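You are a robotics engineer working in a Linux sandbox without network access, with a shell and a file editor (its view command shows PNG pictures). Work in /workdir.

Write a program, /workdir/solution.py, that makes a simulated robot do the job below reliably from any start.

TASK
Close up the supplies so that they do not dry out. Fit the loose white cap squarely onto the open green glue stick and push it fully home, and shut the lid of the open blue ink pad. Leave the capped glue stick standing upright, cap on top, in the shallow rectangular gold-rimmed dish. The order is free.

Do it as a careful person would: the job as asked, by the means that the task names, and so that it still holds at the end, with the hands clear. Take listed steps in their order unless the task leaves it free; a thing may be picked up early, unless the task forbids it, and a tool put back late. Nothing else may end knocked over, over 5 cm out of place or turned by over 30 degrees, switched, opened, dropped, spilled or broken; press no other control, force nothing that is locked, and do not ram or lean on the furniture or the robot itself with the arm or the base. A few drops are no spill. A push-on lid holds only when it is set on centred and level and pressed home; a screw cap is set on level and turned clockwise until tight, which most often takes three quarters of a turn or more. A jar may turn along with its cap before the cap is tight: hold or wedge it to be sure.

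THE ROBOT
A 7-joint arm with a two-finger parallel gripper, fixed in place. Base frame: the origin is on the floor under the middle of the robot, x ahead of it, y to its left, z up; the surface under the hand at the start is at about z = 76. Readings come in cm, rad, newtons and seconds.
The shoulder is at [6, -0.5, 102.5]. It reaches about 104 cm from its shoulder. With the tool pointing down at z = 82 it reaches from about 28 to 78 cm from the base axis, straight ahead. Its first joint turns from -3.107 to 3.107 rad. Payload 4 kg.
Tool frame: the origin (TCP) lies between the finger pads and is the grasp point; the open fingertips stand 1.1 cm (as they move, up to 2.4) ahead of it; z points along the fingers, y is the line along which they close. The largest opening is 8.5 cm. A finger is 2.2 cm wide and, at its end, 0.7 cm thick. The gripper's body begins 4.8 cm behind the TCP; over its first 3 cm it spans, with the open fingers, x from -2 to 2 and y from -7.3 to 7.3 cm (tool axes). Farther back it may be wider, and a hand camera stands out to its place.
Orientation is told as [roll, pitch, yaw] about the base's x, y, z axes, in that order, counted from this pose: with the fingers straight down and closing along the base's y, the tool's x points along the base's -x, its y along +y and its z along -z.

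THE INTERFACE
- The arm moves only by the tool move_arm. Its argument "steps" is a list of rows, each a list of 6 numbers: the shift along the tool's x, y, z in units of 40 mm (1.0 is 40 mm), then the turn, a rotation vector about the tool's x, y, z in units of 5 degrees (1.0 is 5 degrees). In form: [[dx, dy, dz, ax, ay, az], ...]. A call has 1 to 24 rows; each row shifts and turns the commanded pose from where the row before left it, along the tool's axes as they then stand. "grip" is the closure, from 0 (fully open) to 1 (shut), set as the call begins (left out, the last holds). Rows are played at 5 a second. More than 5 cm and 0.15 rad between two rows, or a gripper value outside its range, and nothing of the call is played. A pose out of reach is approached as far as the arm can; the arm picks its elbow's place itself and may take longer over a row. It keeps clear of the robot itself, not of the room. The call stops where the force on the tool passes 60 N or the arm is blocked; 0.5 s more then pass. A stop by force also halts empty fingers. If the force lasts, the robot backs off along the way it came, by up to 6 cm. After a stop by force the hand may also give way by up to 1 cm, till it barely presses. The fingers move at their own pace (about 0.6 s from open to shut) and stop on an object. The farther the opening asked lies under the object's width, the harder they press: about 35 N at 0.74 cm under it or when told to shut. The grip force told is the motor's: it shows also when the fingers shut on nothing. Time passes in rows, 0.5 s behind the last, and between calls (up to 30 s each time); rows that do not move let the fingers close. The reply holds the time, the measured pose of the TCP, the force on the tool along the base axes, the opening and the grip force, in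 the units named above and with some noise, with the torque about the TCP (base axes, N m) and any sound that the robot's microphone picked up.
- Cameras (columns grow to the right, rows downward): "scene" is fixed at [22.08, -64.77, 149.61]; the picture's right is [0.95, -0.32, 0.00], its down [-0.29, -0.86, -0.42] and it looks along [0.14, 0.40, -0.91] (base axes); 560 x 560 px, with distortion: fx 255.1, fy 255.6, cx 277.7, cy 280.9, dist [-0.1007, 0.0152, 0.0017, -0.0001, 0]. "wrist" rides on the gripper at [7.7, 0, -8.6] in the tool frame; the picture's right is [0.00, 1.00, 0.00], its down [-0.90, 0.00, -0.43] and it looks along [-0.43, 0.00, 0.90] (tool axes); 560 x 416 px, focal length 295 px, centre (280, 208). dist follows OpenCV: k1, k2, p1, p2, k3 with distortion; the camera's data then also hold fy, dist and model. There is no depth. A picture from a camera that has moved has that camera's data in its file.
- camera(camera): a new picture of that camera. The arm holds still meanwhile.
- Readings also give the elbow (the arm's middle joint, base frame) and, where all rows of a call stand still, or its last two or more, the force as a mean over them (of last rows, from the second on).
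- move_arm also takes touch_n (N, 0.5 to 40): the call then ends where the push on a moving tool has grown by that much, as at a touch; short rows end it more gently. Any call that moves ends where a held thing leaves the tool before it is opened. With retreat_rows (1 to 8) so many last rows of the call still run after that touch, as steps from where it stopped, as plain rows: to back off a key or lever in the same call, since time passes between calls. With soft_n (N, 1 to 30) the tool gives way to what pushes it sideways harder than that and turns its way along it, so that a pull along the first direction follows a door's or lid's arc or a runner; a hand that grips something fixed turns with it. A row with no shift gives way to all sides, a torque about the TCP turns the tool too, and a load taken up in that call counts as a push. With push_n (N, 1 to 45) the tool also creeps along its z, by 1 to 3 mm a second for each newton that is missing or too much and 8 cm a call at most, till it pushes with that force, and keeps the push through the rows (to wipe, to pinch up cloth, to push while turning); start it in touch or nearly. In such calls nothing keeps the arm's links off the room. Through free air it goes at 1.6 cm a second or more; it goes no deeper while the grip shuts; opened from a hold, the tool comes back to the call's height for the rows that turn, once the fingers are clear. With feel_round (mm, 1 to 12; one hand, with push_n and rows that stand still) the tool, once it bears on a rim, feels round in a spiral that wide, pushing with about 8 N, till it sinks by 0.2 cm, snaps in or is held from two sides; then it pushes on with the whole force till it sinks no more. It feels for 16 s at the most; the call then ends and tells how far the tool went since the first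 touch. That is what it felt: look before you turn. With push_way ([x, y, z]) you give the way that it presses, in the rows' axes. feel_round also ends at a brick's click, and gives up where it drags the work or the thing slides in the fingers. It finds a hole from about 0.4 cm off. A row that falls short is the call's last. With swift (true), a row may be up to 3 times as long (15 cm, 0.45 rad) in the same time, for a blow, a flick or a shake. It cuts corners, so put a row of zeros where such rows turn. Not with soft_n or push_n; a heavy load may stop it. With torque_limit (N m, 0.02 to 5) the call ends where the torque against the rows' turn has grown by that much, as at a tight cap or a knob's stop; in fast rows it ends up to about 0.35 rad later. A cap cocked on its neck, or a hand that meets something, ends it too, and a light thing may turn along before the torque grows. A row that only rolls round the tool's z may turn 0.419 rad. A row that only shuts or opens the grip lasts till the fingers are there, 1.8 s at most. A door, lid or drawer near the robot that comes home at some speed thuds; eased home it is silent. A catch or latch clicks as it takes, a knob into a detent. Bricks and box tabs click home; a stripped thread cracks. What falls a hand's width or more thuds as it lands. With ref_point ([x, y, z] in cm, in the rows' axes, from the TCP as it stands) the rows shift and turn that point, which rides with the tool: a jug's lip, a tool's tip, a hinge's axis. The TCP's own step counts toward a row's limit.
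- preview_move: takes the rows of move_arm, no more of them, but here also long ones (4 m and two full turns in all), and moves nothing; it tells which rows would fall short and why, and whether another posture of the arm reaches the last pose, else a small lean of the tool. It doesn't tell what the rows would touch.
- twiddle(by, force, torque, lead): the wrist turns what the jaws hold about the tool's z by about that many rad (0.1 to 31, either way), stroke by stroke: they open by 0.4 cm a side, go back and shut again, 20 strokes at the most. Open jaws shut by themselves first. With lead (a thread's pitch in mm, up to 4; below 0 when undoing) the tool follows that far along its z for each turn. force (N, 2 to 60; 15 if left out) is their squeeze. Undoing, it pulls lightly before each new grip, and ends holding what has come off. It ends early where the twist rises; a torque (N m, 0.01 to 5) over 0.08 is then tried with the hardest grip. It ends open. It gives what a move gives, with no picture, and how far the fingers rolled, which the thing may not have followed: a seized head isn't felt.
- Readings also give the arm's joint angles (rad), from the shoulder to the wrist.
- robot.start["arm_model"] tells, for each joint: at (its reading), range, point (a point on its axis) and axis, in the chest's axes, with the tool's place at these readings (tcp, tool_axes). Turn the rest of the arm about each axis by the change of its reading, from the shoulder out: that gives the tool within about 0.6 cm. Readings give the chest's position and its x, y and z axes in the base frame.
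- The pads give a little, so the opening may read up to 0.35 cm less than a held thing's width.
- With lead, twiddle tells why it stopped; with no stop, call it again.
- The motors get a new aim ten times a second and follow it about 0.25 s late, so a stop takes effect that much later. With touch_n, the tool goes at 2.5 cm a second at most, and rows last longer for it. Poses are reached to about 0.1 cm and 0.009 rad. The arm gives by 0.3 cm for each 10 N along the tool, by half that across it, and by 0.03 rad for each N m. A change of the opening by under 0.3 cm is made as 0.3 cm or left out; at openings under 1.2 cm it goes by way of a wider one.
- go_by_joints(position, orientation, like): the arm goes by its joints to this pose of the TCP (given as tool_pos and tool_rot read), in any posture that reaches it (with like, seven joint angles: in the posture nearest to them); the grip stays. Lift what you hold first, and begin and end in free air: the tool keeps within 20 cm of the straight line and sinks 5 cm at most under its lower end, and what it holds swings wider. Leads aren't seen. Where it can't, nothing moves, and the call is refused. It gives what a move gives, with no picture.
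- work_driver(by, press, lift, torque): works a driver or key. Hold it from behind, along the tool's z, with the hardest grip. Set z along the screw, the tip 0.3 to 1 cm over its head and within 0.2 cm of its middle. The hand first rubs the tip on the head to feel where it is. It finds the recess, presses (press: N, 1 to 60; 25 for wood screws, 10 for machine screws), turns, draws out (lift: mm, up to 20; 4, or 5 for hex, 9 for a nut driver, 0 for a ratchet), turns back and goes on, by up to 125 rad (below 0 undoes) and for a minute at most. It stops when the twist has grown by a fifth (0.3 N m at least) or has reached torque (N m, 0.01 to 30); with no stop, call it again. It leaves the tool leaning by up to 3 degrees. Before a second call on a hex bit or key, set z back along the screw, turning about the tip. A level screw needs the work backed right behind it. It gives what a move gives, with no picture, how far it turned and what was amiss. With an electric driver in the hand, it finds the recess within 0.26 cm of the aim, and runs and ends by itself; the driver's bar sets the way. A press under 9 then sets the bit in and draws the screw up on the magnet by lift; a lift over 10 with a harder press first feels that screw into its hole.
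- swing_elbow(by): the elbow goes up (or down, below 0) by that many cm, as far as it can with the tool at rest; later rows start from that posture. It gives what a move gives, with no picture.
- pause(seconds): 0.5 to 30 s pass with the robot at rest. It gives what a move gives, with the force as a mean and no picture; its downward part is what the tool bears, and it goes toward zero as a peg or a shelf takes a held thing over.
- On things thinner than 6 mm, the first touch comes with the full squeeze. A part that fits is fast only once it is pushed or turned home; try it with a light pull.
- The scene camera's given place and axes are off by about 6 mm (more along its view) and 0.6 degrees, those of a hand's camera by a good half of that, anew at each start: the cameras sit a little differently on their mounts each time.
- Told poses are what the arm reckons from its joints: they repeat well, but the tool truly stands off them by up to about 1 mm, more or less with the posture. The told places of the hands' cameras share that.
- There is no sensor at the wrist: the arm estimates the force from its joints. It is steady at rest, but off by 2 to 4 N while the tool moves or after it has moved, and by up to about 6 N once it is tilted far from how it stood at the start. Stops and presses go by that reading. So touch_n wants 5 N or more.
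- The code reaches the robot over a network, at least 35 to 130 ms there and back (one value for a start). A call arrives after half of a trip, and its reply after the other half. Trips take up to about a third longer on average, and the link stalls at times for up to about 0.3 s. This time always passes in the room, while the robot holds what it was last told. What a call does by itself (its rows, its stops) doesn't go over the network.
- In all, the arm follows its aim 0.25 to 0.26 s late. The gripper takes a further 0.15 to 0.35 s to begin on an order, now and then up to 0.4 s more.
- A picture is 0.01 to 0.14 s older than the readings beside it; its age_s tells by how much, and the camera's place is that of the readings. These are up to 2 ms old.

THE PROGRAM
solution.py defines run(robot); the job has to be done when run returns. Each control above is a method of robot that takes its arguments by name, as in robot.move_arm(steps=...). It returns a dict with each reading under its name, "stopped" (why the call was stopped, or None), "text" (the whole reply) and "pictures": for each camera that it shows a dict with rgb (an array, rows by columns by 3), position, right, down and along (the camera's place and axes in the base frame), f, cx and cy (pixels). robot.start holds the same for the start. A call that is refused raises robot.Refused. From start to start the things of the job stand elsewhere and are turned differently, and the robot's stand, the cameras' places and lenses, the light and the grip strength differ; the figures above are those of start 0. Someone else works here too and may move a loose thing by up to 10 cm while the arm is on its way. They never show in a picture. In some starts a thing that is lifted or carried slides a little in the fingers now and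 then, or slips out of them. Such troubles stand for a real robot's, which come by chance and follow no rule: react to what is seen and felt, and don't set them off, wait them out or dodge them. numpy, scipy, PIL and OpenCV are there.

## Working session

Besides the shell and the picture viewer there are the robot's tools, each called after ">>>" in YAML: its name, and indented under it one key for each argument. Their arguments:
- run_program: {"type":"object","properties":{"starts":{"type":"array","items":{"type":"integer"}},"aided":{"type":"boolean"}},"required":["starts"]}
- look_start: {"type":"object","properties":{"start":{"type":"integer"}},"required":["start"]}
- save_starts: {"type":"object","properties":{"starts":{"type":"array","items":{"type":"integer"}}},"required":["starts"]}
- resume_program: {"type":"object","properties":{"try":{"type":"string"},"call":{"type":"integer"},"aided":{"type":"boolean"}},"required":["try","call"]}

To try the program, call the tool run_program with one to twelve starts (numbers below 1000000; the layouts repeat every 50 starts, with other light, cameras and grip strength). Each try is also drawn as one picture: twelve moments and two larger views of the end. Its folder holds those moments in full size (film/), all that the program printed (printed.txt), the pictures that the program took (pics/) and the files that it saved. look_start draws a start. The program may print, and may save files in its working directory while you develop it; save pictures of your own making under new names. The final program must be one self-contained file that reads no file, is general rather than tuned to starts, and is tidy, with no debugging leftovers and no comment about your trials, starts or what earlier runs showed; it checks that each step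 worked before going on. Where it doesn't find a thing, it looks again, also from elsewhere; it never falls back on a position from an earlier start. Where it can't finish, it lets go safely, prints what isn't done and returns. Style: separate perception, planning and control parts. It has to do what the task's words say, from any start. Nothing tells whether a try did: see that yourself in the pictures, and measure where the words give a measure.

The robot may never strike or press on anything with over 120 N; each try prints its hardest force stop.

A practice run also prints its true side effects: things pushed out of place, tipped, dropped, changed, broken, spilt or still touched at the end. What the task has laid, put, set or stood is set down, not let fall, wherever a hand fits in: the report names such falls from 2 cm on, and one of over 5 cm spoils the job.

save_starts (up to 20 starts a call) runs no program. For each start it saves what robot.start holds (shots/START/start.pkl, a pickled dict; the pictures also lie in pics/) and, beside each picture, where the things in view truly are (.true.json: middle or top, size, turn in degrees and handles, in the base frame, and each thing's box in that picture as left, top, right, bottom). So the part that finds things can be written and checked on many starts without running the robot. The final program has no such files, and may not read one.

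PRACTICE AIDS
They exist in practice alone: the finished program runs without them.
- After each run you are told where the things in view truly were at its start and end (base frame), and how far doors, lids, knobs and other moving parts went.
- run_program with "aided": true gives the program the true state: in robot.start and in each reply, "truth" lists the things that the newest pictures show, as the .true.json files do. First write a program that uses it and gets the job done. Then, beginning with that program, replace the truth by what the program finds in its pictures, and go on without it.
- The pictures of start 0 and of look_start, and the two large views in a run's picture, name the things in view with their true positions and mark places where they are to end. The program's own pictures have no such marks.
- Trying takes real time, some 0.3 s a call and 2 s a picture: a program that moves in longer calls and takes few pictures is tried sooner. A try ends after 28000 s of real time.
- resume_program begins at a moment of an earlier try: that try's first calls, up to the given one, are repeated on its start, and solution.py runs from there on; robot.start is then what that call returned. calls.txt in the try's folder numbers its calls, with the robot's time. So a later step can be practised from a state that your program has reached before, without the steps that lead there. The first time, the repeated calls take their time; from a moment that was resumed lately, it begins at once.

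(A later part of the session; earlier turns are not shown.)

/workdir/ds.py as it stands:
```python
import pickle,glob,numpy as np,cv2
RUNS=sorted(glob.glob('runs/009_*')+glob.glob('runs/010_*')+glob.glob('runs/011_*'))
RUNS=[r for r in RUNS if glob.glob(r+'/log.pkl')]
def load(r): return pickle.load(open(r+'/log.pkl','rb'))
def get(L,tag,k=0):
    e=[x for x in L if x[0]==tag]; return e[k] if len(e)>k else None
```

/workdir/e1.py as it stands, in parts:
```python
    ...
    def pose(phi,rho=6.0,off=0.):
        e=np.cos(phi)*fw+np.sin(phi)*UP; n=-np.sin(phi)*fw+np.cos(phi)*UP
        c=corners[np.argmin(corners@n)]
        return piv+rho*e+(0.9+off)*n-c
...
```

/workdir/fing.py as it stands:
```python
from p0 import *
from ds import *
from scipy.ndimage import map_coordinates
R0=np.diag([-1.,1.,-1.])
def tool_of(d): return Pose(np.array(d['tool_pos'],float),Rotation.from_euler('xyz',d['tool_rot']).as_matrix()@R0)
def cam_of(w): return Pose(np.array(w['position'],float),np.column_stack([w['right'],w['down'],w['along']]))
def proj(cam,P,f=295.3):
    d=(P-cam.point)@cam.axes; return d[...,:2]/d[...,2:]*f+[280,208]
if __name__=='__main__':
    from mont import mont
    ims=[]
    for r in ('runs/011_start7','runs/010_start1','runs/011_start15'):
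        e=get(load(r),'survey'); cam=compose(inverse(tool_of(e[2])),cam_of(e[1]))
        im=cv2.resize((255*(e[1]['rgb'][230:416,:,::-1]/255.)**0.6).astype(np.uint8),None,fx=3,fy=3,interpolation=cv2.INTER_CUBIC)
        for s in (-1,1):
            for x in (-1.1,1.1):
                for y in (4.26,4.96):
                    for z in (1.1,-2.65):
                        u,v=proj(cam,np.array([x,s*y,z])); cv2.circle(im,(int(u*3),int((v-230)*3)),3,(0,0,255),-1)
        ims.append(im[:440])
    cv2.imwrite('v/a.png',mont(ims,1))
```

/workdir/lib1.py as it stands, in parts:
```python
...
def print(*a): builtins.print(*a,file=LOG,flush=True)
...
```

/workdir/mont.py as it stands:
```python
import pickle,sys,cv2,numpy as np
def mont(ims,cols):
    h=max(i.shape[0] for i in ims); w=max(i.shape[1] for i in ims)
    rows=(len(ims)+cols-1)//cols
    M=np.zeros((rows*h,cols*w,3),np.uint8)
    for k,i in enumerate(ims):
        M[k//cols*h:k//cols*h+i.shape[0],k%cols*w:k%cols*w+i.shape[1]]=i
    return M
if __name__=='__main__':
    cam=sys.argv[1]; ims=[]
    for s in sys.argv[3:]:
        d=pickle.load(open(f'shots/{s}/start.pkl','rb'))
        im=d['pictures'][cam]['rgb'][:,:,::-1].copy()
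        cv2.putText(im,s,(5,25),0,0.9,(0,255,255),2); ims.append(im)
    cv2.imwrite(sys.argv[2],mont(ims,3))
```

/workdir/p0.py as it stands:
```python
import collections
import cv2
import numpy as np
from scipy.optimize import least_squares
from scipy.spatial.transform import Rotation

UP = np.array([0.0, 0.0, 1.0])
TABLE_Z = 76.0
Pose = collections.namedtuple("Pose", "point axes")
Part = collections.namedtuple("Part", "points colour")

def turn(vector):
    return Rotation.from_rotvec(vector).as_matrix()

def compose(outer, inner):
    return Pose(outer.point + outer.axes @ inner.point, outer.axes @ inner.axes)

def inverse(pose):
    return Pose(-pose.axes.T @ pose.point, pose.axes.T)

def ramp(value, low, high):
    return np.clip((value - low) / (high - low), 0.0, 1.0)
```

```bash
cd /workdir; cat > p1.py <<'E'
from p0 import *

def prism(outline, low, high, colour):
    """A convex part: the flat outline drawn out along z."""
    return Part(np.array([[x, y, z] for z in (low, high) for x, y in outline]), colour)

def oblong(length, width, corner):
    """The outline of a rectangle with rounded corners, round the origin."""
    angles = np.linspace(0.0, np.pi / 2, 9)
    quarter = np.column_stack([length / 2 - corner * (1 - np.cos(angles)),
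                               width / 2 - corner * (1 - np.sin(angles))])
    return np.vstack([quarter * signs for signs in ((1, 1), (-1, 1), (-1, -1), (1, -1))])

def rod(radius, low, high, colour):
    return prism(oblong(2 * radius, 2 * radius, radius), low, high, colour)

def moved(shape, pose):
    return [Part(pose.point + part.points @ pose.axes.T, part.colour) for part in shape]

def wood_colour(rgb):
    pixels = cv2.GaussianBlur(rgb.astype(np.float32), (0, 0), 2)[::4, ::4].reshape(-1, 3) + 4
    red, blue = np.log(pixels[:, 0] / pixels[:, 1]), np.log(pixels[:, 2] / pixels[:, 1])
    wood = pixels[(red > 0) & (red < 0.5) & (blue < -0.12) & (blue > -0.7) & (pixels[:, 1] > 30)]
    return np.median(wood[wood[:, 1] > 0.9 * np.median(wood[:, 1])], axis=0)

def colour_maps(image):
    red = np.log(image[..., 0] / image[..., 1])
    blue = np.log(image[..., 2] / image[..., 1])
    light = np.log(image.mean(axis=2))
    paleness = (0.21 * blue - 0.155 * red) / 0.068
    greenness = -0.805 * red - 0.594 * blue
    return {
        "white": ramp(paleness, 0.15, 0.45) * ramp(paleness, 2.0, 1.5)
        * ramp(abs(greenness), 0.14, 0.07) * ramp(light, -0.9, -0.55),
        "green": ramp(red, -0.10, -0.22) * ramp(greenness, 0.05, 0.13) * ramp(light, -1.4, -1.1),
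        "blue": ramp(blue, 0.5, 0.7) * ramp(red, -0.15, -0.3),
        "black": ramp(light, -0.55, -0.85) * ramp(blue, 0.7, 0.5),
        "wood": ramp(np.hypot(red, blue), 0.13, 0.08) * ramp(light, -0.8, -0.6),
    }

class View:
    def __init__(self, picture, camera, wood, hand=()):
        self.camera = camera
        self.focal = picture["f"]
        self.centre = np.array([picture["cx"], picture["cy"]]) - 0.5
        image = (cv2.GaussianBlur(picture["rgb"].astype(np.float32), (0, 0), 0.7) + 4) / wood
        self.size = image.shape[:2]
        self.open = (self.paint(hand)[0] < 0).astype(np.float32)
        self.colours = {name: (share * self.open).astype(np.float32) for name, share in colour_maps(image).items()}
        red, green, blue = cv2.split(image.astype(np.float32))
        self.tones = cv2.merge([(red + green + blue) / 3, 2 * (red - green), 2 * (blue - green)])

    def project(self, points):
        local = (points - self.camera.point) @ self.camera.axes
        return self.centre + self.focal * local[..., :2] / np.maximum(local[..., 2:], 0.5)

    def on_level(self, pixel, z):
        ray = self.camera.axes @ np.append((pixel - self.centre) / self.focal, 1.0)
        return self.camera.point + ray * (z - self.camera.point[2]) / min(ray[2], -0.05)

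    def paint(self, parts, origin=(0, 0), size=None):
        owner = np.full(size or self.size, -1, np.int16)
        hulls = {}
        distances = [np.linalg.norm(part.points.mean(axis=0) - self.camera.point) for part in parts]
        for index in np.argsort(distances)[::-1]:
            pixels = self.project(parts[index].points) - origin
            hulls[index] = cv2.convexHull(pixels.astype(np.float32), returnPoints=False).ravel()
            cv2.fillConvexPoly(owner, np.round(pixels[hulls[index]] * 16).astype(np.int32), int(index), shift=4)
        return owner, hulls

def sample(image, pixels, method=cv2.INTER_LINEAR):
    pixels = pixels.astype(np.float32)
    return cv2.remap(image, pixels[..., 0], pixels[..., 1], method, borderValue=0)

def outline_points(view, parts):
    owner, hulls = view.paint(parts)
    points, normals = [], []
    for index, hull in hulls.items():
        if parts[index].colour is None:
            continue
        corners = parts[index].points[np.append(hull, hull[0])]
        lengths = np.append(0, np.cumsum(np.linalg.norm(np.diff(view.project(corners), axis=0), axis=1)))
        marks = np.arange(0, lengths[-1], max(2.0, lengths[-1] / 120))
        before, here, after = (np.column_stack([np.interp(marks + shift, lengths[:-1], axis, period=lengths[-1])
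                                                for axis in corners[:-1].T]) for shift in (-0.7, 0, 0.7))
        pixels = view.project(here)
        outward = (view.project(after) - view.project(before))[:, ::-1] * [1, -1]
        outward /= np.linalg.norm(outward, axis=1, keepdims=True)
        inner, outer = (sample(owner + 1, (pixels + side * outward)[None], cv2.INTER_NEAREST)[0] - 1 for side in (-1, 2))
        blind = [i for i, part in enumerate(parts) if part.colour is None]
        seen = (inner == index) & ~np.isin(outer, blind) & (sample(view.open, (pixels + 2 * outward)[None])[0] > 0.99)
        points.append(here[seen])
        normals.append(outward[seen])
    return np.vstack(points), np.vstack(normals)

def nearest_edges(view, pixels, normals, reach):
    offsets = np.arange(-reach - 0.75, reach + 0.76, 0.25)
    across = pixels[:, None] + offsets[:, None] * normals[:, None]
    along = (normals[:, ::-1] * [1, -1])[:, None]
    profile = sum(sample(view.tones, across + shift * along) for shift in (-1.5, 0, 1.5)) / 3
    step = np.linalg.norm(profile[:, 6:] - profile[:, :-6], axis=2)
    offsets = offsets[3:-3]
    best = np.argmax(step * (1 - 0.3 * (offsets / reach) ** 2), axis=1)
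    strength = step[np.arange(len(best)), best] * (abs(offsets[best]) < reach)
    return offsets[best], ramp(strength, 0.04, 0.16)

def refine(view, shape, pose, spread, frame=np.eye(3), reaches=(5, 3, 2, 2)):
    free = np.flatnonzero(spread)
    def posed(values):
        change = np.zeros(6)
        change[free] = values * np.asarray(spread)[free]
        return Pose(pose.point + frame @ change[:3], turn(frame @ change[3:]) @ pose.axes)
    values, support = np.zeros(len(free)), 0.0
    for reach in reaches:
        now = posed(values)
        points, normals = outline_points(view, moved(shape, now))
        if len(points) < 10:
            return now, 0.0
        pixels = view.project(points)
        offsets, weights = nearest_edges(view, pixels, normals, reach)
        local = (points - now.point) @ now.axes
        def misses(values):
            trial = posed(values)
            return np.sum((view.project(trial.point + local @ trial.axes.T) - pixels) * normals, axis=1) - offsets
        def cost(values):
            gaps = misses(values) / (0.3 * reach)
            return np.append(np.sign(gaps) * np.sqrt(weights * np.log1p(gaps ** 2)), 1.5 * values)
        values = least_squares(cost, values, max_nfev=12).x
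        support = np.mean(weights * (abs(misses(values)) < 1.0))
    return posed(values), support
E
cat > fing2.py <<'E'
from p1 import *
from fing import *
from mont import mont
def pads(g):
    tip,length,half,yin,yout,corner=g
    out=[]
    for s in (-1,1):
        o=oblong(2*half,2*length,corner); o=np.column_stack([o[:,0],np.maximum(o[:,1],0)+tip-length])
        out.append(Part(np.array([[x,s*y,z] for y in (yin,yout) for x,z in o]),'black'))
        out.append(Part(np.array([[x,s*y,z] for x in (-0.4,1.6) for y,z in ((yout+0.1,tip-0.3),(yout+0.1,-4.5),(7,-4.5),(yout+0.6,tip-0.3))]+[[0,s*4,-5.],[-1.1,s*yout,-3]]),None))
    return out
def draw(view,rgb,parts,sc=3):
    im=cv2.resize((255*(rgb[:,:,::-1]/255.)**0.6).astype(np.uint8),None,fx=sc,fy=sc,interpolation=cv2.INTER_CUBIC)
    p,n=outline_points(view,parts)
    for u,v in view.project(p): cv2.circle(im,(int((u+.5)*sc),int((v+.5)*sc)),1,(0,0,255),-1)
    return im
if __name__=='__main__':
    M=pickle.load(open('mounts.pkl','rb')); V=[]
    I=Pose(np.zeros(3),np.eye(3))
    for r,x in M.items():
        L=load(r); W=wood_colour(get(L,'survey')[1]['rgb'])
        for tag in ('survey','survey near'):
            e=get(L,tag); cam=compose(compose(inverse(tool_of(e[2])),cam_of(e[1])),Pose(x[:3],turn(np.radians(x[3:6]))))
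            V.append((View(e[1],cam,W),e[1]['rgb']))
    g=np.array([1.0,3.7,1.1,4.27,5.0,0.5])
    ims=[draw(v,rgb,pads(g))[690:1150] for v,rgb in V[::7]]
    cv2.imwrite('v/a.png',mont(ims,1))
E
python fing2.py
```

```text
(no output)
```

View /workdir/v/a.png

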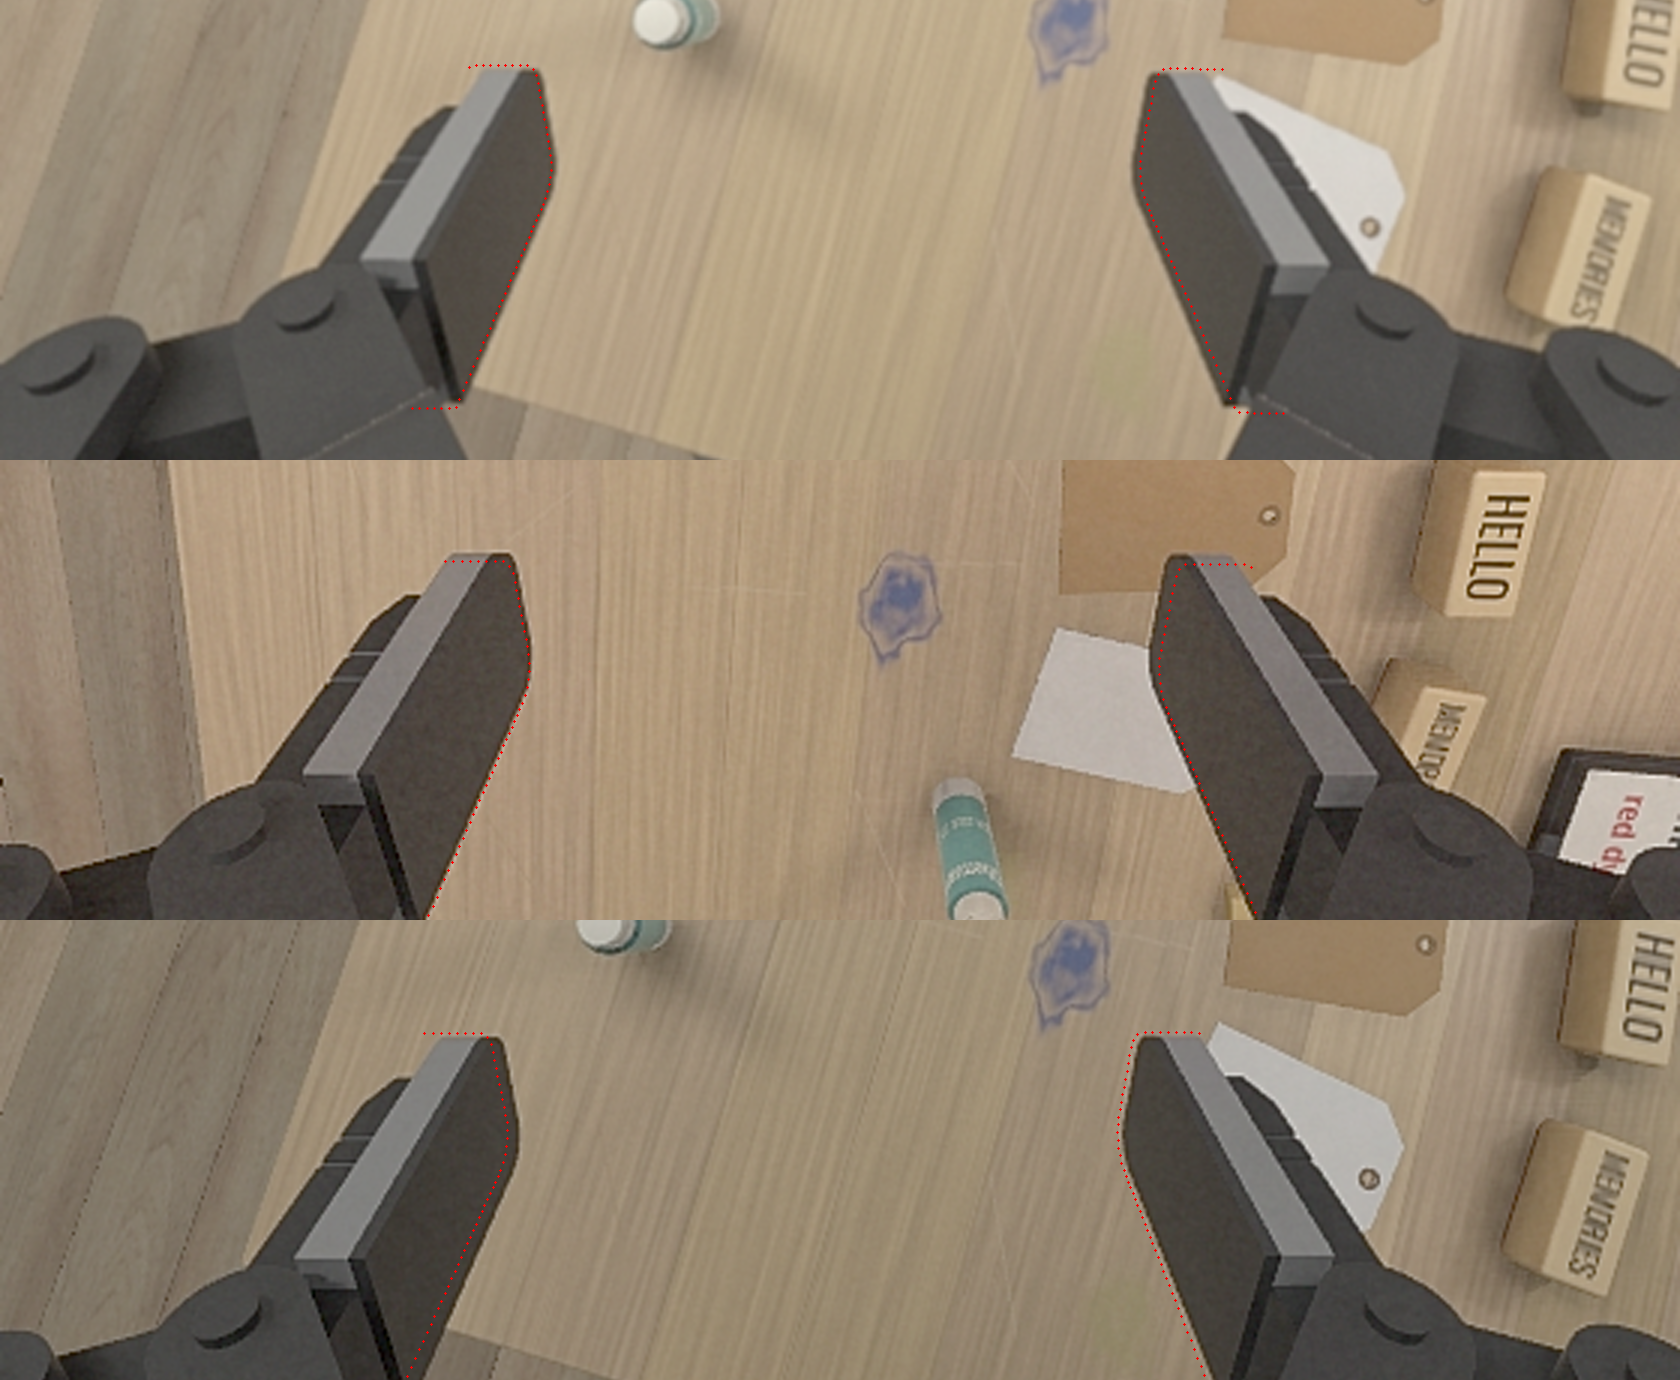

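```bash
cd /workdir; python - <<'E'
from fing import *
for r in ('runs/011_start7','runs/011_start40'):
    for e in load(r):
        c=compose(inverse(tool_of(e[2])),cam_of(e[1]))
        print(e[0].ljust(12),c.point.round(3),np.degrees(Rotation.from_matrix(c.axes).as_rotvec()).round(2),np.round(e[2]['tool_pos'],2), (tool_of(e[2]).axes@(c.point-[7.68,0,-8.59])).round(2))
    print()
E
```

```text
start        [ 7.79   0.094 -8.58 ] [-19.95 -20.01  88.4 ] [ 32.87  31.58 102.97] [-0.11  0.09 -0.01]
survey       [ 7.59  -0.101 -8.629] [-20.01 -19.98  88.4 ] [ 47.02   9.02 105.96] [-0.12  0.08 -0.01]
survey dish  [ 7.591 -0.074 -8.641] [-20.02 -19.96  88.4 ] [ 49.78 -19.76 104.52] [-0.08  0.1  -0.03]
dish look    [ 7.467 -0.059 -8.611] [-20.12 -19.89  88.45] [ 72.98 -30.18  94.1 ] [-0.13  0.12 -0.14]
dish close   [ 7.63  -0.035 -8.652] [-19.97 -19.94  88.35] [ 81.17 -33.8   90.08] [-0.06  0.07 -0.01]
survey near  [ 7.625 -0.042 -8.553] [-20.14 -20.05  88.46] [ 62.61  12.53 102.56] [-0.06  0.03 -0.05]
cap high     [ 7.633 -0.139 -8.53 ] [-20.02 -20.05  88.43] [61.02 17.9  94.06] [-0.09  0.12 -0.06]
cap mid      [ 7.602 -0.11  -8.56 ] [-20.13 -19.94  88.48] [60.98 18.   88.06] [-0.11  0.08 -0.03]
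cap low      [ 7.593 -0.065 -8.56 ] [-20.06 -20.01  88.45] [61.02 18.   81.85] [-0.1   0.03 -0.03]
cap at       [ 7.646 -0.068 -8.56 ] [-20.03 -20.03  88.45] [60.96 18.04 78.9 ] [-0.05  0.05 -0.03]
cap held     [ 7.665 -0.062 -8.57 ] [-20.03 -20.01  88.44] [60.93 18.05 78.9 ] [-0.03  0.05 -0.02]
cap up       [ 7.648 -0.062 -8.585] [-19.96 -19.95  88.49] [60.93 17.98 88.55] [-0.05  0.05 -0.  ]
over stick   [ 7.617 -0.053 -8.576] [-19.94 -20.01  88.43] [40.27  6.43 88.5 ] [-0.07  0.04 -0.01]
rim          [ 7.616 -0.084 -8.59 ] [-20.09 -20.    88.44] [40.25  6.41 87.25] [-0.08  0.07  0.  ]
on           [ 7.607 -0.072 -8.615] [-19.99 -19.93  88.46] [40.24  6.45 85.62] [-0.08  0.06  0.03]
snapped      [ 7.616 -0.084 -8.57 ] [-20.02 -20.01  88.45] [40.29  6.43 85.5 ] [-0.08  0.07 -0.02]
pull         [ 7.626 -0.067 -8.62 ] [-19.92 -20.    88.53] [40.23  6.45 86.96] [-0.06  0.06  0.03]
staging      [ 7.61  -0.108 -8.635] [-19.87 -19.93  88.4 ] [61.   17.96 87.  ] [-0.1   0.08  0.05]
released     [ 7.638 -0.074 -8.555] [-20.05 -20.04  88.5 ] [60.96 18.03 91.53] [-0.06  0.06 -0.04]
stick far    [ 7.633 -0.086 -8.623] [-20.01 -19.99  88.41] [54.72 15.91 88.65] [-0.08  0.06 -0.02]
stick near   [ 7.657 -0.068 -8.659] [-20.08 -19.96  88.38] [57.09 16.7  84.86] [-0.09  0.04  0.02]
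stick at     [ 7.63  -0.087 -8.657] [-20.11 -19.86  88.37] [61.01 18.05 81.98] [-0.11  0.06 -0.  ]
stick held   [ 7.658 -0.095 -8.627] [-20.1  -20.03  88.33] [60.98 18.02 82.  ] [-0.07  0.08  0.  ]
stick up     [ 7.665 -0.074 -8.624] [-20.03 -19.95  88.38] [60.94 17.98 92.06] [-0.06  0.06  0.01]
carry        [ 7.639 -0.058 -8.686] [-20.02 -19.86  88.38] [69.16  0.18 91.01] [-0.1   0.06  0.02]
carry        [ 7.648 -0.073 -8.673] [-20.15 -19.86  88.4 ] [ 77.28 -17.62  90.03] [-0.07  0.09  0.02]
carry        [ 7.6   -0.037 -8.717] [-20.13 -19.84  88.44] [ 85.71 -35.94  88.87] [-0.12  0.1   0.01]
above dish   [ 7.642 -0.065 -8.641] [-20.09 -19.88  88.41] [ 85.63 -37.85  84.31] [-0.03  0.09 -0.  ]
touch        [ 7.602e+00 -6.000e-03 -8.662e+00] [-20.02 -20.04  88.35] [ 85.68 -37.86  82.69] [-0.09  0.05 -0.02]
let go       [ 7.601 -0.011 -8.672] [-19.94 -19.93  88.36] [ 85.68 -37.86  82.69] [-0.1   0.06 -0.02]
back         [ 7.589 -0.026 -8.706] [-19.99 -19.88  88.38] [ 80.39 -35.5   86.68] [-0.12  0.08 -0.01]
done         [ 7.647 -0.022 -8.676] [-20.05 -19.84  88.44] [ 80.44 -35.45  92.64] [-0.07  0.06  0.02]
pad          [ 7.595 -0.103 -8.603] [-20.01 -20.13  88.29] [69.27 16.64 94.4 ] [-0.1   0.08 -0.04]
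pad above    [ 7.623 -0.108 -8.569] [-20.08 -19.99  88.45] [74.01 11.32 91.3 ] [-0.1   0.05 -0.05]
pad behind   [ 7.635 -0.11  -8.546] [-20.11 -20.03  88.43] [73.94 11.32 83.28] [-0.09  0.07 -0.06]
pad shut     [ 7.654 -0.081 -8.573] [-20.11 -19.96  88.44] [75.22 23.5  80.47] [-0.07  0.05 -0.03]
end          [ 7.616 -0.124 -8.586] [-20.13 -20.04  88.34] [69.25 16.61 94.06] [-0.08  0.11 -0.04]

start        [ 7.64 -0.01 -8.58] [-19.99 -20.07  88.48] [ 33.33 -31.7  102.13] [ 0.04 -0.01 -0.01]
survey       [ 7.721 -0.063 -8.609] [-20.   -19.85  88.45] [ 38.25 -26.9  105.98] [0.06 0.03 0.04]
survey dish  [ 7.697 -0.07  -8.568] [-19.95 -19.87  88.49] [ 21.37 -45.48 104.47] [ 0.08  0.01 -0.  ]
dish look    [ 7.646 -0.089 -8.563] [-19.9  -20.02  88.38] [ 30.61 -72.64  94.16] [ 0.08  0.03 -0.04]
dish close   [ 7.682 -0.075 -8.566] [-19.95 -20.05  88.37] [ 33.6  -81.17  90.1 ] [ 0.08  0.   -0.01]
survey near  [ 7.713 -0.096 -8.586] [-19.9  -20.11  88.31] [ 50.51 -37.11 102.55] [0.09 0.05 0.  ]
cap high     [ 7.736 -0.047 -8.555] [-19.96 -20.04  88.39] [ 55.98 -30.37  94.07] [ 0.07  0.01 -0.04]
cap mid      [ 7.722 -0.076 -8.555] [-20.   -19.99  88.49] [ 55.91 -30.44  88.08] [ 0.08  0.04 -0.04]
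cap low      [ 7.765 -0.044 -8.564] [-19.96 -19.92  88.47] [ 55.91 -30.37  81.87] [ 0.1  -0.01 -0.03]
cap at       [ 7.715 -0.064 -8.565] [-20.01 -19.99  88.41] [ 56.   -30.41  78.93] [ 0.06  0.04 -0.03]
cap held     [ 7.752 -0.047 -8.585] [-19.99 -19.97  88.5 ] [ 55.97 -30.37  78.89] [ 0.09  0.   -0.01]
cap up       [ 7.767 -0.062 -8.585] [-19.97 -20.05  88.43] [ 55.95 -30.33  88.57] [ 0.11  0.01 -0.01]
over stick   [ 7.745 -0.106 -8.52 ] [-20.11 -20.07  88.49] [ 28.48 -26.    88.5 ] [ 0.12  0.02 -0.07]
rim          [ 7.714 -0.082 -8.585] [-19.98 -19.98  88.42] [ 28.49 -26.14  87.44] [ 0.08  0.03 -0.  ]
on           [ 7.724 -0.047 -8.605] [-19.96 -19.95  88.41] [ 28.53 -26.15  85.7 ] [ 0.06 -0.    0.02]
snapped      [ 7.753 -0.076 -8.57 ] [-20.01 -19.96  88.45] [ 28.57 -26.2   85.5 ] [ 0.11 -0.01 -0.02]
pull         [ 7.746 -0.042 -8.675] [-19.96 -19.95  88.42] [ 28.49 -26.15  87.04] [ 0.07 -0.02  0.09]
staging      [ 7.716e+00  6.000e-03 -8.635e+00] [-19.76 -19.99  88.46] [ 55.93 -30.4   87.07] [ 0.03 -0.02  0.05]
released     [ 7.746 -0.055 -8.605] [-20.03 -19.98  88.5 ] [ 55.96 -30.4   91.52] [0.09 0.01 0.01]
stick far    [ 7.693 -0.098 -8.506] [-19.99 -19.83  88.44] [ 50.32 -26.85  88.64] [ 0.12  0.04 -0.04]
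stick near   [ 7.625 -0.038 -8.603] [-20.   -19.9   88.42] [ 52.46 -28.12  84.85] [-0.02  0.05 -0.04]
stick at     [ 7.688 -0.044 -8.565] [-20.02 -19.88  88.42] [ 55.99 -30.28  81.96] [ 0.04  0.02 -0.01]
stick held   [ 7.694 -0.024 -8.556] [-19.96 -19.89  88.4 ] [ 55.96 -30.25  82.01] [ 0.04  0.   -0.01]
stick up     [ 7.682 -0.062 -8.547] [-19.89 -19.83  88.43] [ 55.92 -30.2   92.05] [ 0.06  0.03 -0.02]
carry        [ 7.645 -0.059 -8.562] [-19.98 -19.88  88.46] [ 49.04 -48.64  90.96] [ 0.05  0.04 -0.05]
carry        [ 7.689 -0.069 -8.537] [-20.04 -19.86  88.5 ] [ 42.29 -66.99  90.01] [ 0.08 -0.01 -0.02]
carry        [ 7.694 -0.022 -8.586] [-19.96 -19.95  88.45] [ 35.26 -85.88  88.91] [ 0.02 -0.    0.01]
above dish   [ 7.647 -0.101 -8.583] [-20.05 -19.92  88.44] [ 33.88 -87.32  84.24] [ 0.09  0.05 -0.03]
touch        [ 7.667 -0.092 -8.586] [-20.07 -19.9   88.49] [ 33.79 -87.34  82.65] [ 0.09  0.03 -0.01]
let go       [ 7.664 -0.089 -8.573] [-20.05 -19.9   88.47] [ 33.83 -87.23  82.65] [ 0.09  0.02 -0.02]
back         [ 7.692 -0.108 -8.585] [-20.05 -19.92  88.48] [ 32.02 -81.79  86.62] [0.11 0.02 0.01]
done         [ 7.696 -0.169 -8.588] [-19.89 -19.93  88.42] [ 31.94 -81.83  92.63] [0.16 0.04 0.01]
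pad          [ 7.694 -0.081 -8.543] [-19.95 -20.02  88.39] [ 60.96 -36.75  94.04] [ 0.08  0.04 -0.03]
pad above    [ 7.73   0.045 -8.532] [-20.01 -19.85  88.47] [ 60.3  -44.17  90.96] [ 0.07 -0.05 -0.02]
pad behind   [ 7.711e+00  1.000e-03 -8.517e+00] [-19.99 -19.98  88.42] [ 60.27 -44.18  83.03] [ 0.07 -0.   -0.04]
pad shut     [ 7.729  0.021 -8.582] [-19.98 -19.86  88.42] [ 69.75 -36.6   80.39] [ 0.04 -0.02  0.02]
end          [ 7.716 -0.069 -8.577] [-19.94 -19.9   88.42] [ 60.81 -36.87  93.96] [0.07 0.04 0.01]
```

```bash
cd /workdir; cat > fing3.py <<'E'
from fing2 import *
M=pickle.load(open('mounts.pkl','rb')); V=[]
I=Pose(np.zeros(3),np.eye(3))
t=np.radians(25.47)
NOM=Pose(np.array([7.68,0,-8.59]),np.column_stack([[0,1,0],[-np.cos(t),0,-np.sin(t)],[-np.sin(t),0,np.cos(t)]]))
def pads(g):
    tip,length,half,yin,yout,corner=g
    out=[]
    for s in (-1,1):
        o=oblong(2*half,2*length,corner); o=np.column_stack([o[:,0],np.maximum(o[:,1],0)+tip-length])
        out.append(Part(np.array([[x,s*y,z] for y in (yin,yout) for x,z in o]),'black'))
        out.append(Part(np.array([[x,s*y,z] for x,y,z in ((1.1,yout+0.1,tip-0.4),(1.1,7,-2),(-1.2,yin+0.2,tip-length),(-1.2,yin,-4),(1.1,7,-4))]),None))
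    return out
if __name__=='__main__':
  for r,x in M.items():
    L=load(r); W=wood_colour(get(L,'survey')[1]['rgb'])
    for tag in ('survey','survey near'):
        e=get(L,tag); cam=compose(NOM,Pose(x[:3],turn(np.radians(x[3:6]))))
        V.append((r,View(e[1],cam,W),e[1]['rgb'],View(e[1],NOM,W),cam))
  g=np.array([1.0,3.68,1.1,4.26,4.95,0.5])
  for it in range(3):
    data=[]; D=[]
    for r,v,rgb,v0,cam in V:
        p,sup=refine(v,pads(g),I,[.3,.3,.3,.003,.003,.003]); D.append(p.point)
        data.append((v,p))
    print(np.mean(D,0).round(3),np.std(D,0).round(3))
    g[0]+=np.mean(D,0)[2]
    def cost(k,val):
        h=g.copy(); h[k]=val; c=[]
        for v,_ in data[::2]:
            p,sup=refine(v,pads(h),I,[.3,.3,.3,.003,.003,.003])
            P,N=outline_points(v,moved(pads(h),p)); o,w=nearest_edges(v,v.project(P),N,2); c.append(np.sum(w*np.minimum(o**2,1))/w.sum())
        return np.mean(c)
    if it==1:
      for k in (1,2,3,4,5): print(k,[(round(g[k]+d,2),round(cost(k,g[k]+d),3)) for d in (-.1,-.05,0,.05,.1)])
  print(g)
  ims=[draw(v,rgb,moved(pads(g),p))[690:1200] for (r,v,rgb,_,_),(_,p) in list(zip(V,data))[::7]]
  cv2.imwrite('v/a.png',mont(ims,1))
E
python fing3.py
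```

```text
[-0.071  0.026  0.17 ] [0.051 0.048 0.063]
[-0.071  0.027  0.001] [0.051 0.048 0.063]
1 [(np.float64(3.58), np.float64(0.03)), (np.float64(3.63), np.float64(0.043)), (np.float64(3.68), np.float64(0.045)), (np.float64(3.73), np.float64(0.036)), (np.float64(3.78), np.float64(0.055))]
2 [(np.float64(1.0), np.float64(0.079)), (np.float64(1.05), np.float64(0.125)), (np.float64(1.1), np.float64(0.045)), (np.float64(1.15), np.float64(0.191)), (np.float64(1.2), np.float64(0.052))]
3 [(np.float64(4.16), np.float64(0.099)), (np.float64(4.21), np.float64(0.075)), (np.float64(4.26), np.float64(0.045)), (np.float64(4.31), np.float64(0.026)), (np.float64(4.36), np.float64(0.04))]
4 [(np.float64(4.85), np.float64(0.04)), (np.float64(4.9), np.float64(0.039)), (np.float64(4.95), np.float64(0.045)), (np.float64(5.0), np.float64(0.057)), (np.float64(5.05), np.float64(0.055))]
5 [(np.float64(0.4), np.float64(0.091)), (np.float64(0.45), np.float64(0.057)), (np.float64(0.5), np.float64(0.045)), (np.float64(0.55), np.float64(0.044)), (np.float64(0.6), np.float64(0.055))]
[-0.071  0.027 -0.   ] [0.051 0.048 0.064]
[1.17064749 3.68       1.1        4.26       4.95       0.5       ]
```

View /workdir/v/a.png

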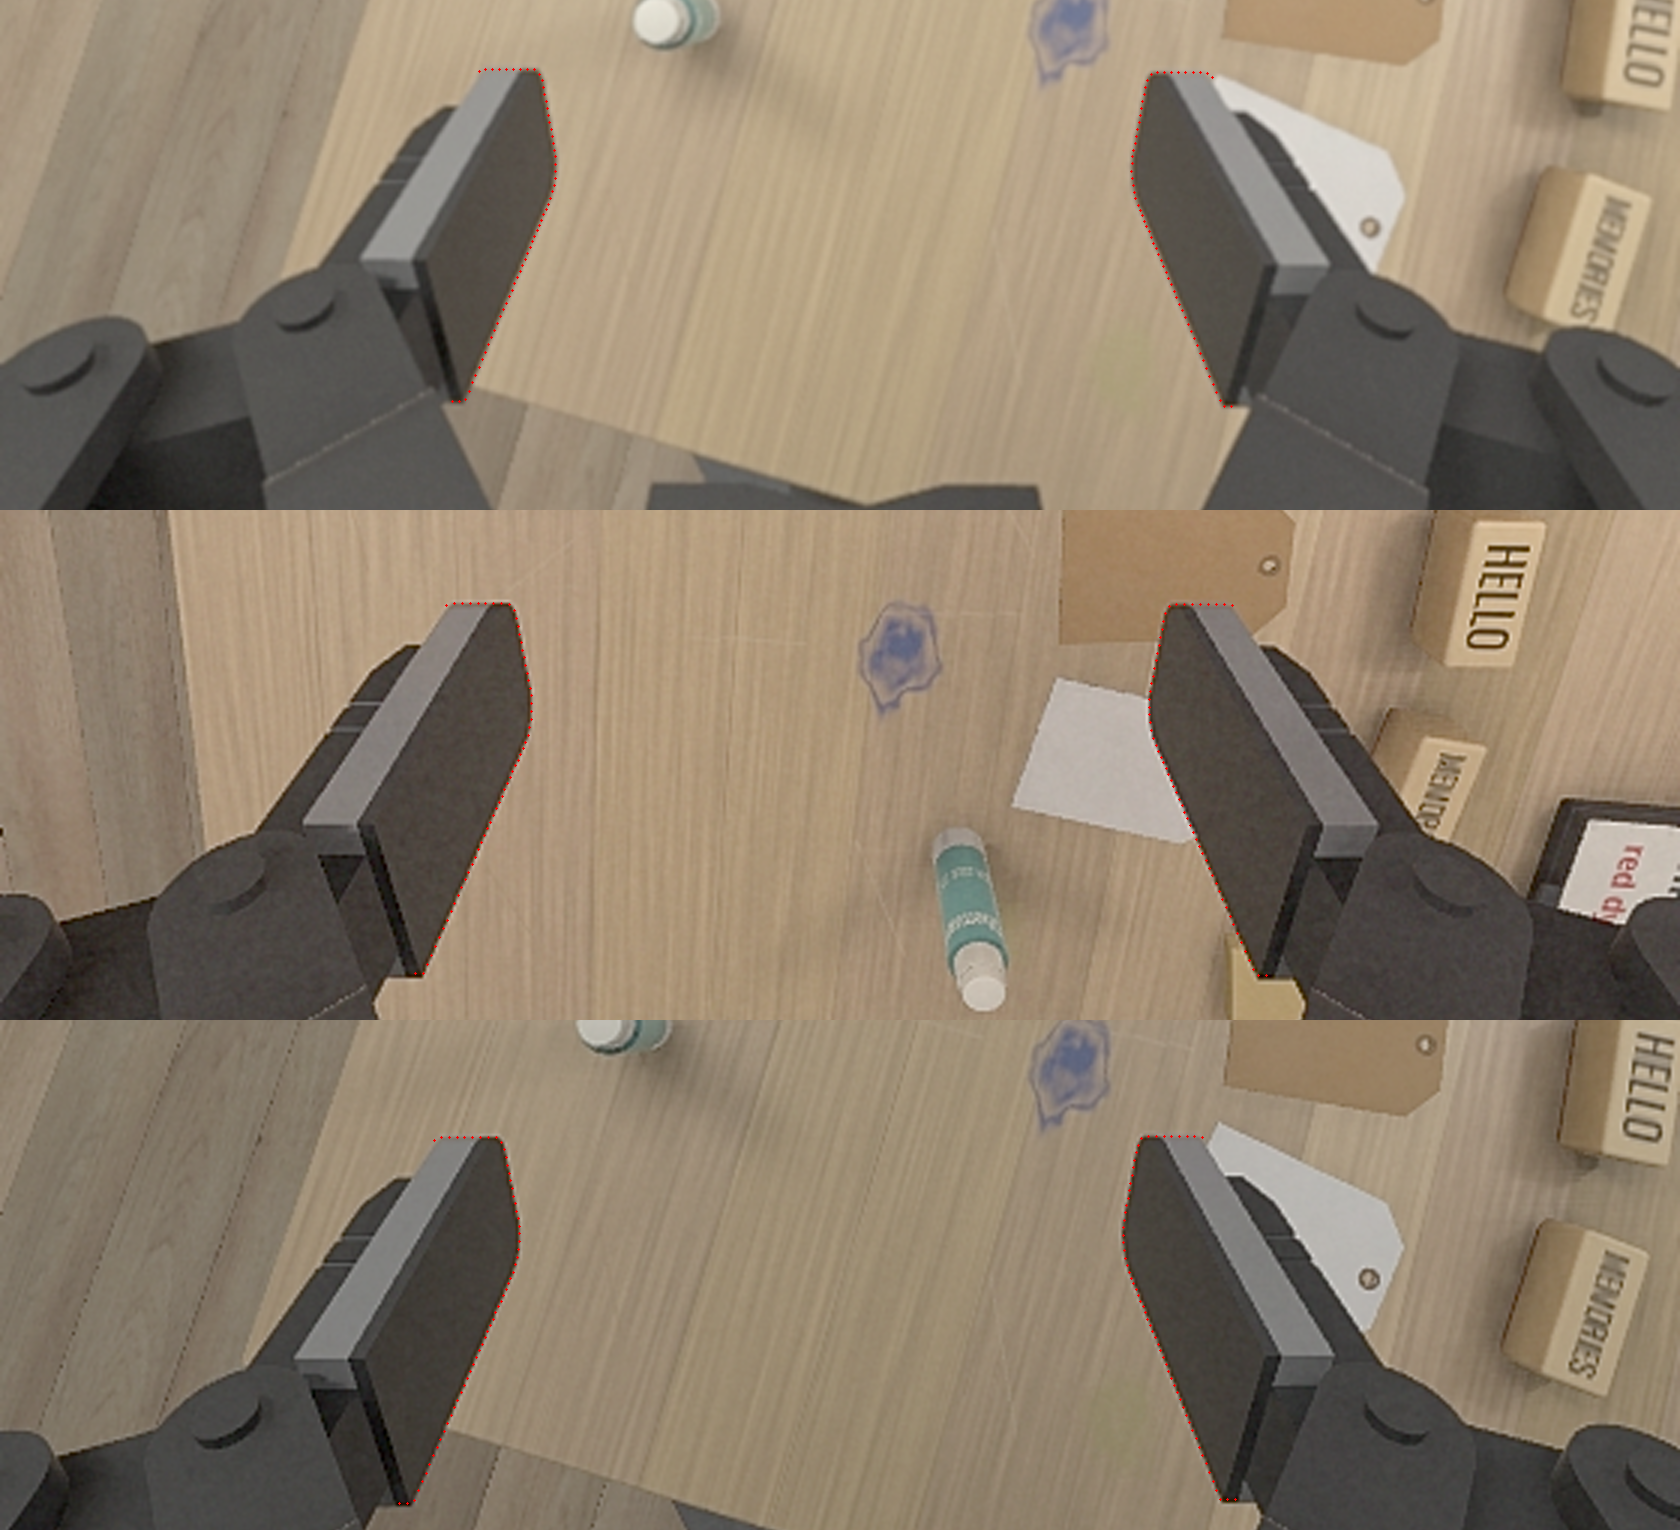

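```bash
cd /workdir; cat > p2.py <<'E'
from p1 import *
ORIGIN = Pose(np.zeros(3), np.eye(3))

def block(xs, ys, zs, colour):
    return prism([(x, y) for x in xs for y in ys], *zs, colour)

def finger_reach(width):
    return 1.1 + 0.95 * (np.sqrt(5.7 ** 2 - (width / 2 - 0.52) ** 2) - 4.3)

def hand_shape(width):
    tip, gap = finger_reach(width), width / 2
    parts = [block((-2.2, 2.2), (-4.5, 4.5), (-8.0, -6.2), None)]
    for side in (-1, 1):
        pad = [(x, y, tip - 3.68 + max(z, 0)) for x, z in oblong(2.2, 7.36, 0.5) for y in (gap, gap + 0.65)]
        back = [(1.1, gap + 0.75, tip - 0.4), (0.6, gap + 1.5, tip - 0.6), (1.9, gap + 1.9, tip - 4.2),
                (-1.2, gap + 0.2, tip - 3.68), (-1.2, gap, tip - 5.0), (1.9, gap + 1.0, tip - 6.0)]
        links = [(x, y, z) for x in (-2.0, 2.0) for y, z in
                 ((gap + 0.5, tip - 4.2), (gap + 3.3, tip - 5.0), (0.9, -7.0), (7.5, -7.0))]
        parts += [Part(np.array(points) * [1, side, 1], colour)
                  for points, colour in ((pad, "black"), (back, None), (links, None))]
    return parts

CAP_LENGTH, CAP_SEAT = 2.7, 6.65
CAP = [rod(1.32, 0.0, CAP_LENGTH - 0.1, "white"), rod(1.3, CAP_LENGTH - 0.1, CAP_LENGTH - 0.05, "white")]
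BARREL = [rod(1.22, 0.0, 0.95, "white"), rod(1.25, 0.95, CAP_SEAT, "green")]
OPEN_STICK = BARREL + [rod(1.03, CAP_SEAT, 7.7, "white"), rod(0.9, 7.7, 8.3, "white")]
CAPPED_STICK = BARREL + moved(CAP, Pose(CAP_SEAT * UP, np.eye(3)))

def standing(point, yaw=0.0):
    return Pose(np.array(point, float), turn(yaw * UP))

def calibrate(picture, mount, wood, width):
    view = View(picture, mount, wood)
    hand = hand_shape(width)
    best = (ORIGIN, 0.0)
    for depth in (0.0, -0.7, 0.7):
        guess = Pose(depth * mount.axes[:, 2], np.eye(3))
        fit = refine(view, hand, guess, [0.4, 0.4, 0.6, 0.001, 0.001, 0.005], mount.axes, (24, 12, 6, 3, 2, 2))
        best = max(best, fit, key=lambda fit: fit[1])
    return compose(inverse(best[0]), mount), best[1]
E
cat > t1.py <<'E'
from p2 import *
from fing import tool_of,cam_of
from fing2 import draw
from ds import *
from mont import mont
import time
def told(e): return compose(inverse(tool_of(e[2])),cam_of(e[1]))
def setup(L):
    e=get(L,'survey'); W=wood_colour(e[1]['rgb']); m,s=calibrate(e[1],told(L[0]),W,8.52); return W,m,s
def view_of(e,W,m,mask=True):
    t=tool_of(e[2]); v=View(e[1],compose(t,m),W,moved(hand_shape(e[2]['width']),t) if mask else ()); v.tool=t; return v
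if __name__=='__main__':
    out={}
    for r in RUNS[4:]:
        L=load(r); t0=time.time(); W,m,s=setup(L); out[r]=(W,m)
        e=get(L,'survey near') or L[0]; m2,s2=calibrate(e[1],told(L[0]),W,8.52)
        print(r[9:].ljust(8),m.point.round(2),round(s,2),m2.point.round(2),round(s2,2),round(time.time()-t0,1))
    pickle.dump(out,open('cal.pkl','wb'))
    ims=[]
    L=load('runs/011_start7'); W,m=out['runs/011_start7']
    for tag in ('survey','cap mid','over stick','pad above'):
        e=get(L,tag); v=view_of(e,W,m); im=(255*(e[1]['rgb'][:,:,::-1]/255.)**.6).astype(np.uint8); im[v.open==0,2]=140; ims.append(cv2.resize(im,None,fx=1.4,fy=1.4))
    cv2.imwrite('v/a.png',mont(ims,2))
E
python t1.py
```

```text
start1   [ 7.37 -0.   -8.14] 1.0 [ 7.37  0.   -8.12] 0.99 0.9
start11  [ 7.78 -0.06 -8.39] 0.98 [ 7.77 -0.06 -8.37] 1.0 0.7
start2   [ 7.45 -0.3  -7.89] 0.97 [ 7.44 -0.3  -7.87] 0.98 0.8
start29  [ 7.77  0.46 -8.91] 1.0 [ 7.76  0.45 -8.88] 1.0 0.7
start4   [ 7.85  0.2  -8.48] 0.98 [ 7.83  0.2  -8.46] 0.98 0.8
start5   [ 7.37  0.17 -8.66] 1.0 [ 7.37  0.16 -8.66] 1.0 0.8
start15  [ 7.93 -0.09 -9.3 ] 1.0 [ 7.93 -0.1  -9.3 ] 1.0 0.7
start21  [ 7.88 -0.16 -8.51] 0.97 [ 7.88 -0.16 -8.5 ] 1.0 0.7
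start25  [ 7.41  0.15 -8.93] 0.98 [ 7.41  0.15 -8.92] 1.0 0.7
start40  [ 7.72  0.01 -8.42] 0.98 [ 7.72  0.01 -8.42] 0.98 0.7
start41  [ 8.18  0.54 -9.15] 1.0 [ 8.18  0.54 -9.14] 1.0 0.8
start6   [ 7.25 -0.3  -8.29] 0.98 [ 7.26 -0.3  -8.29] 0.98 0.7
start7   [ 7.58  0.15 -8.65] 1.0 [ 7.58  0.15 -8.66] 1.0 0.7
start79  [ 8.14  0.27 -8.54] 0.99 [ 8.14  0.27 -8.54] 0.98 0.8
start8   [ 7.7  -0.19 -8.72] 1.0 [ 7.7  -0.18 -8.73] 1.0 0.7
start9   [ 7.77 -0.24 -8.12] 0.98 [ 7.77 -0.24 -8.12] 0.98 0.8
```

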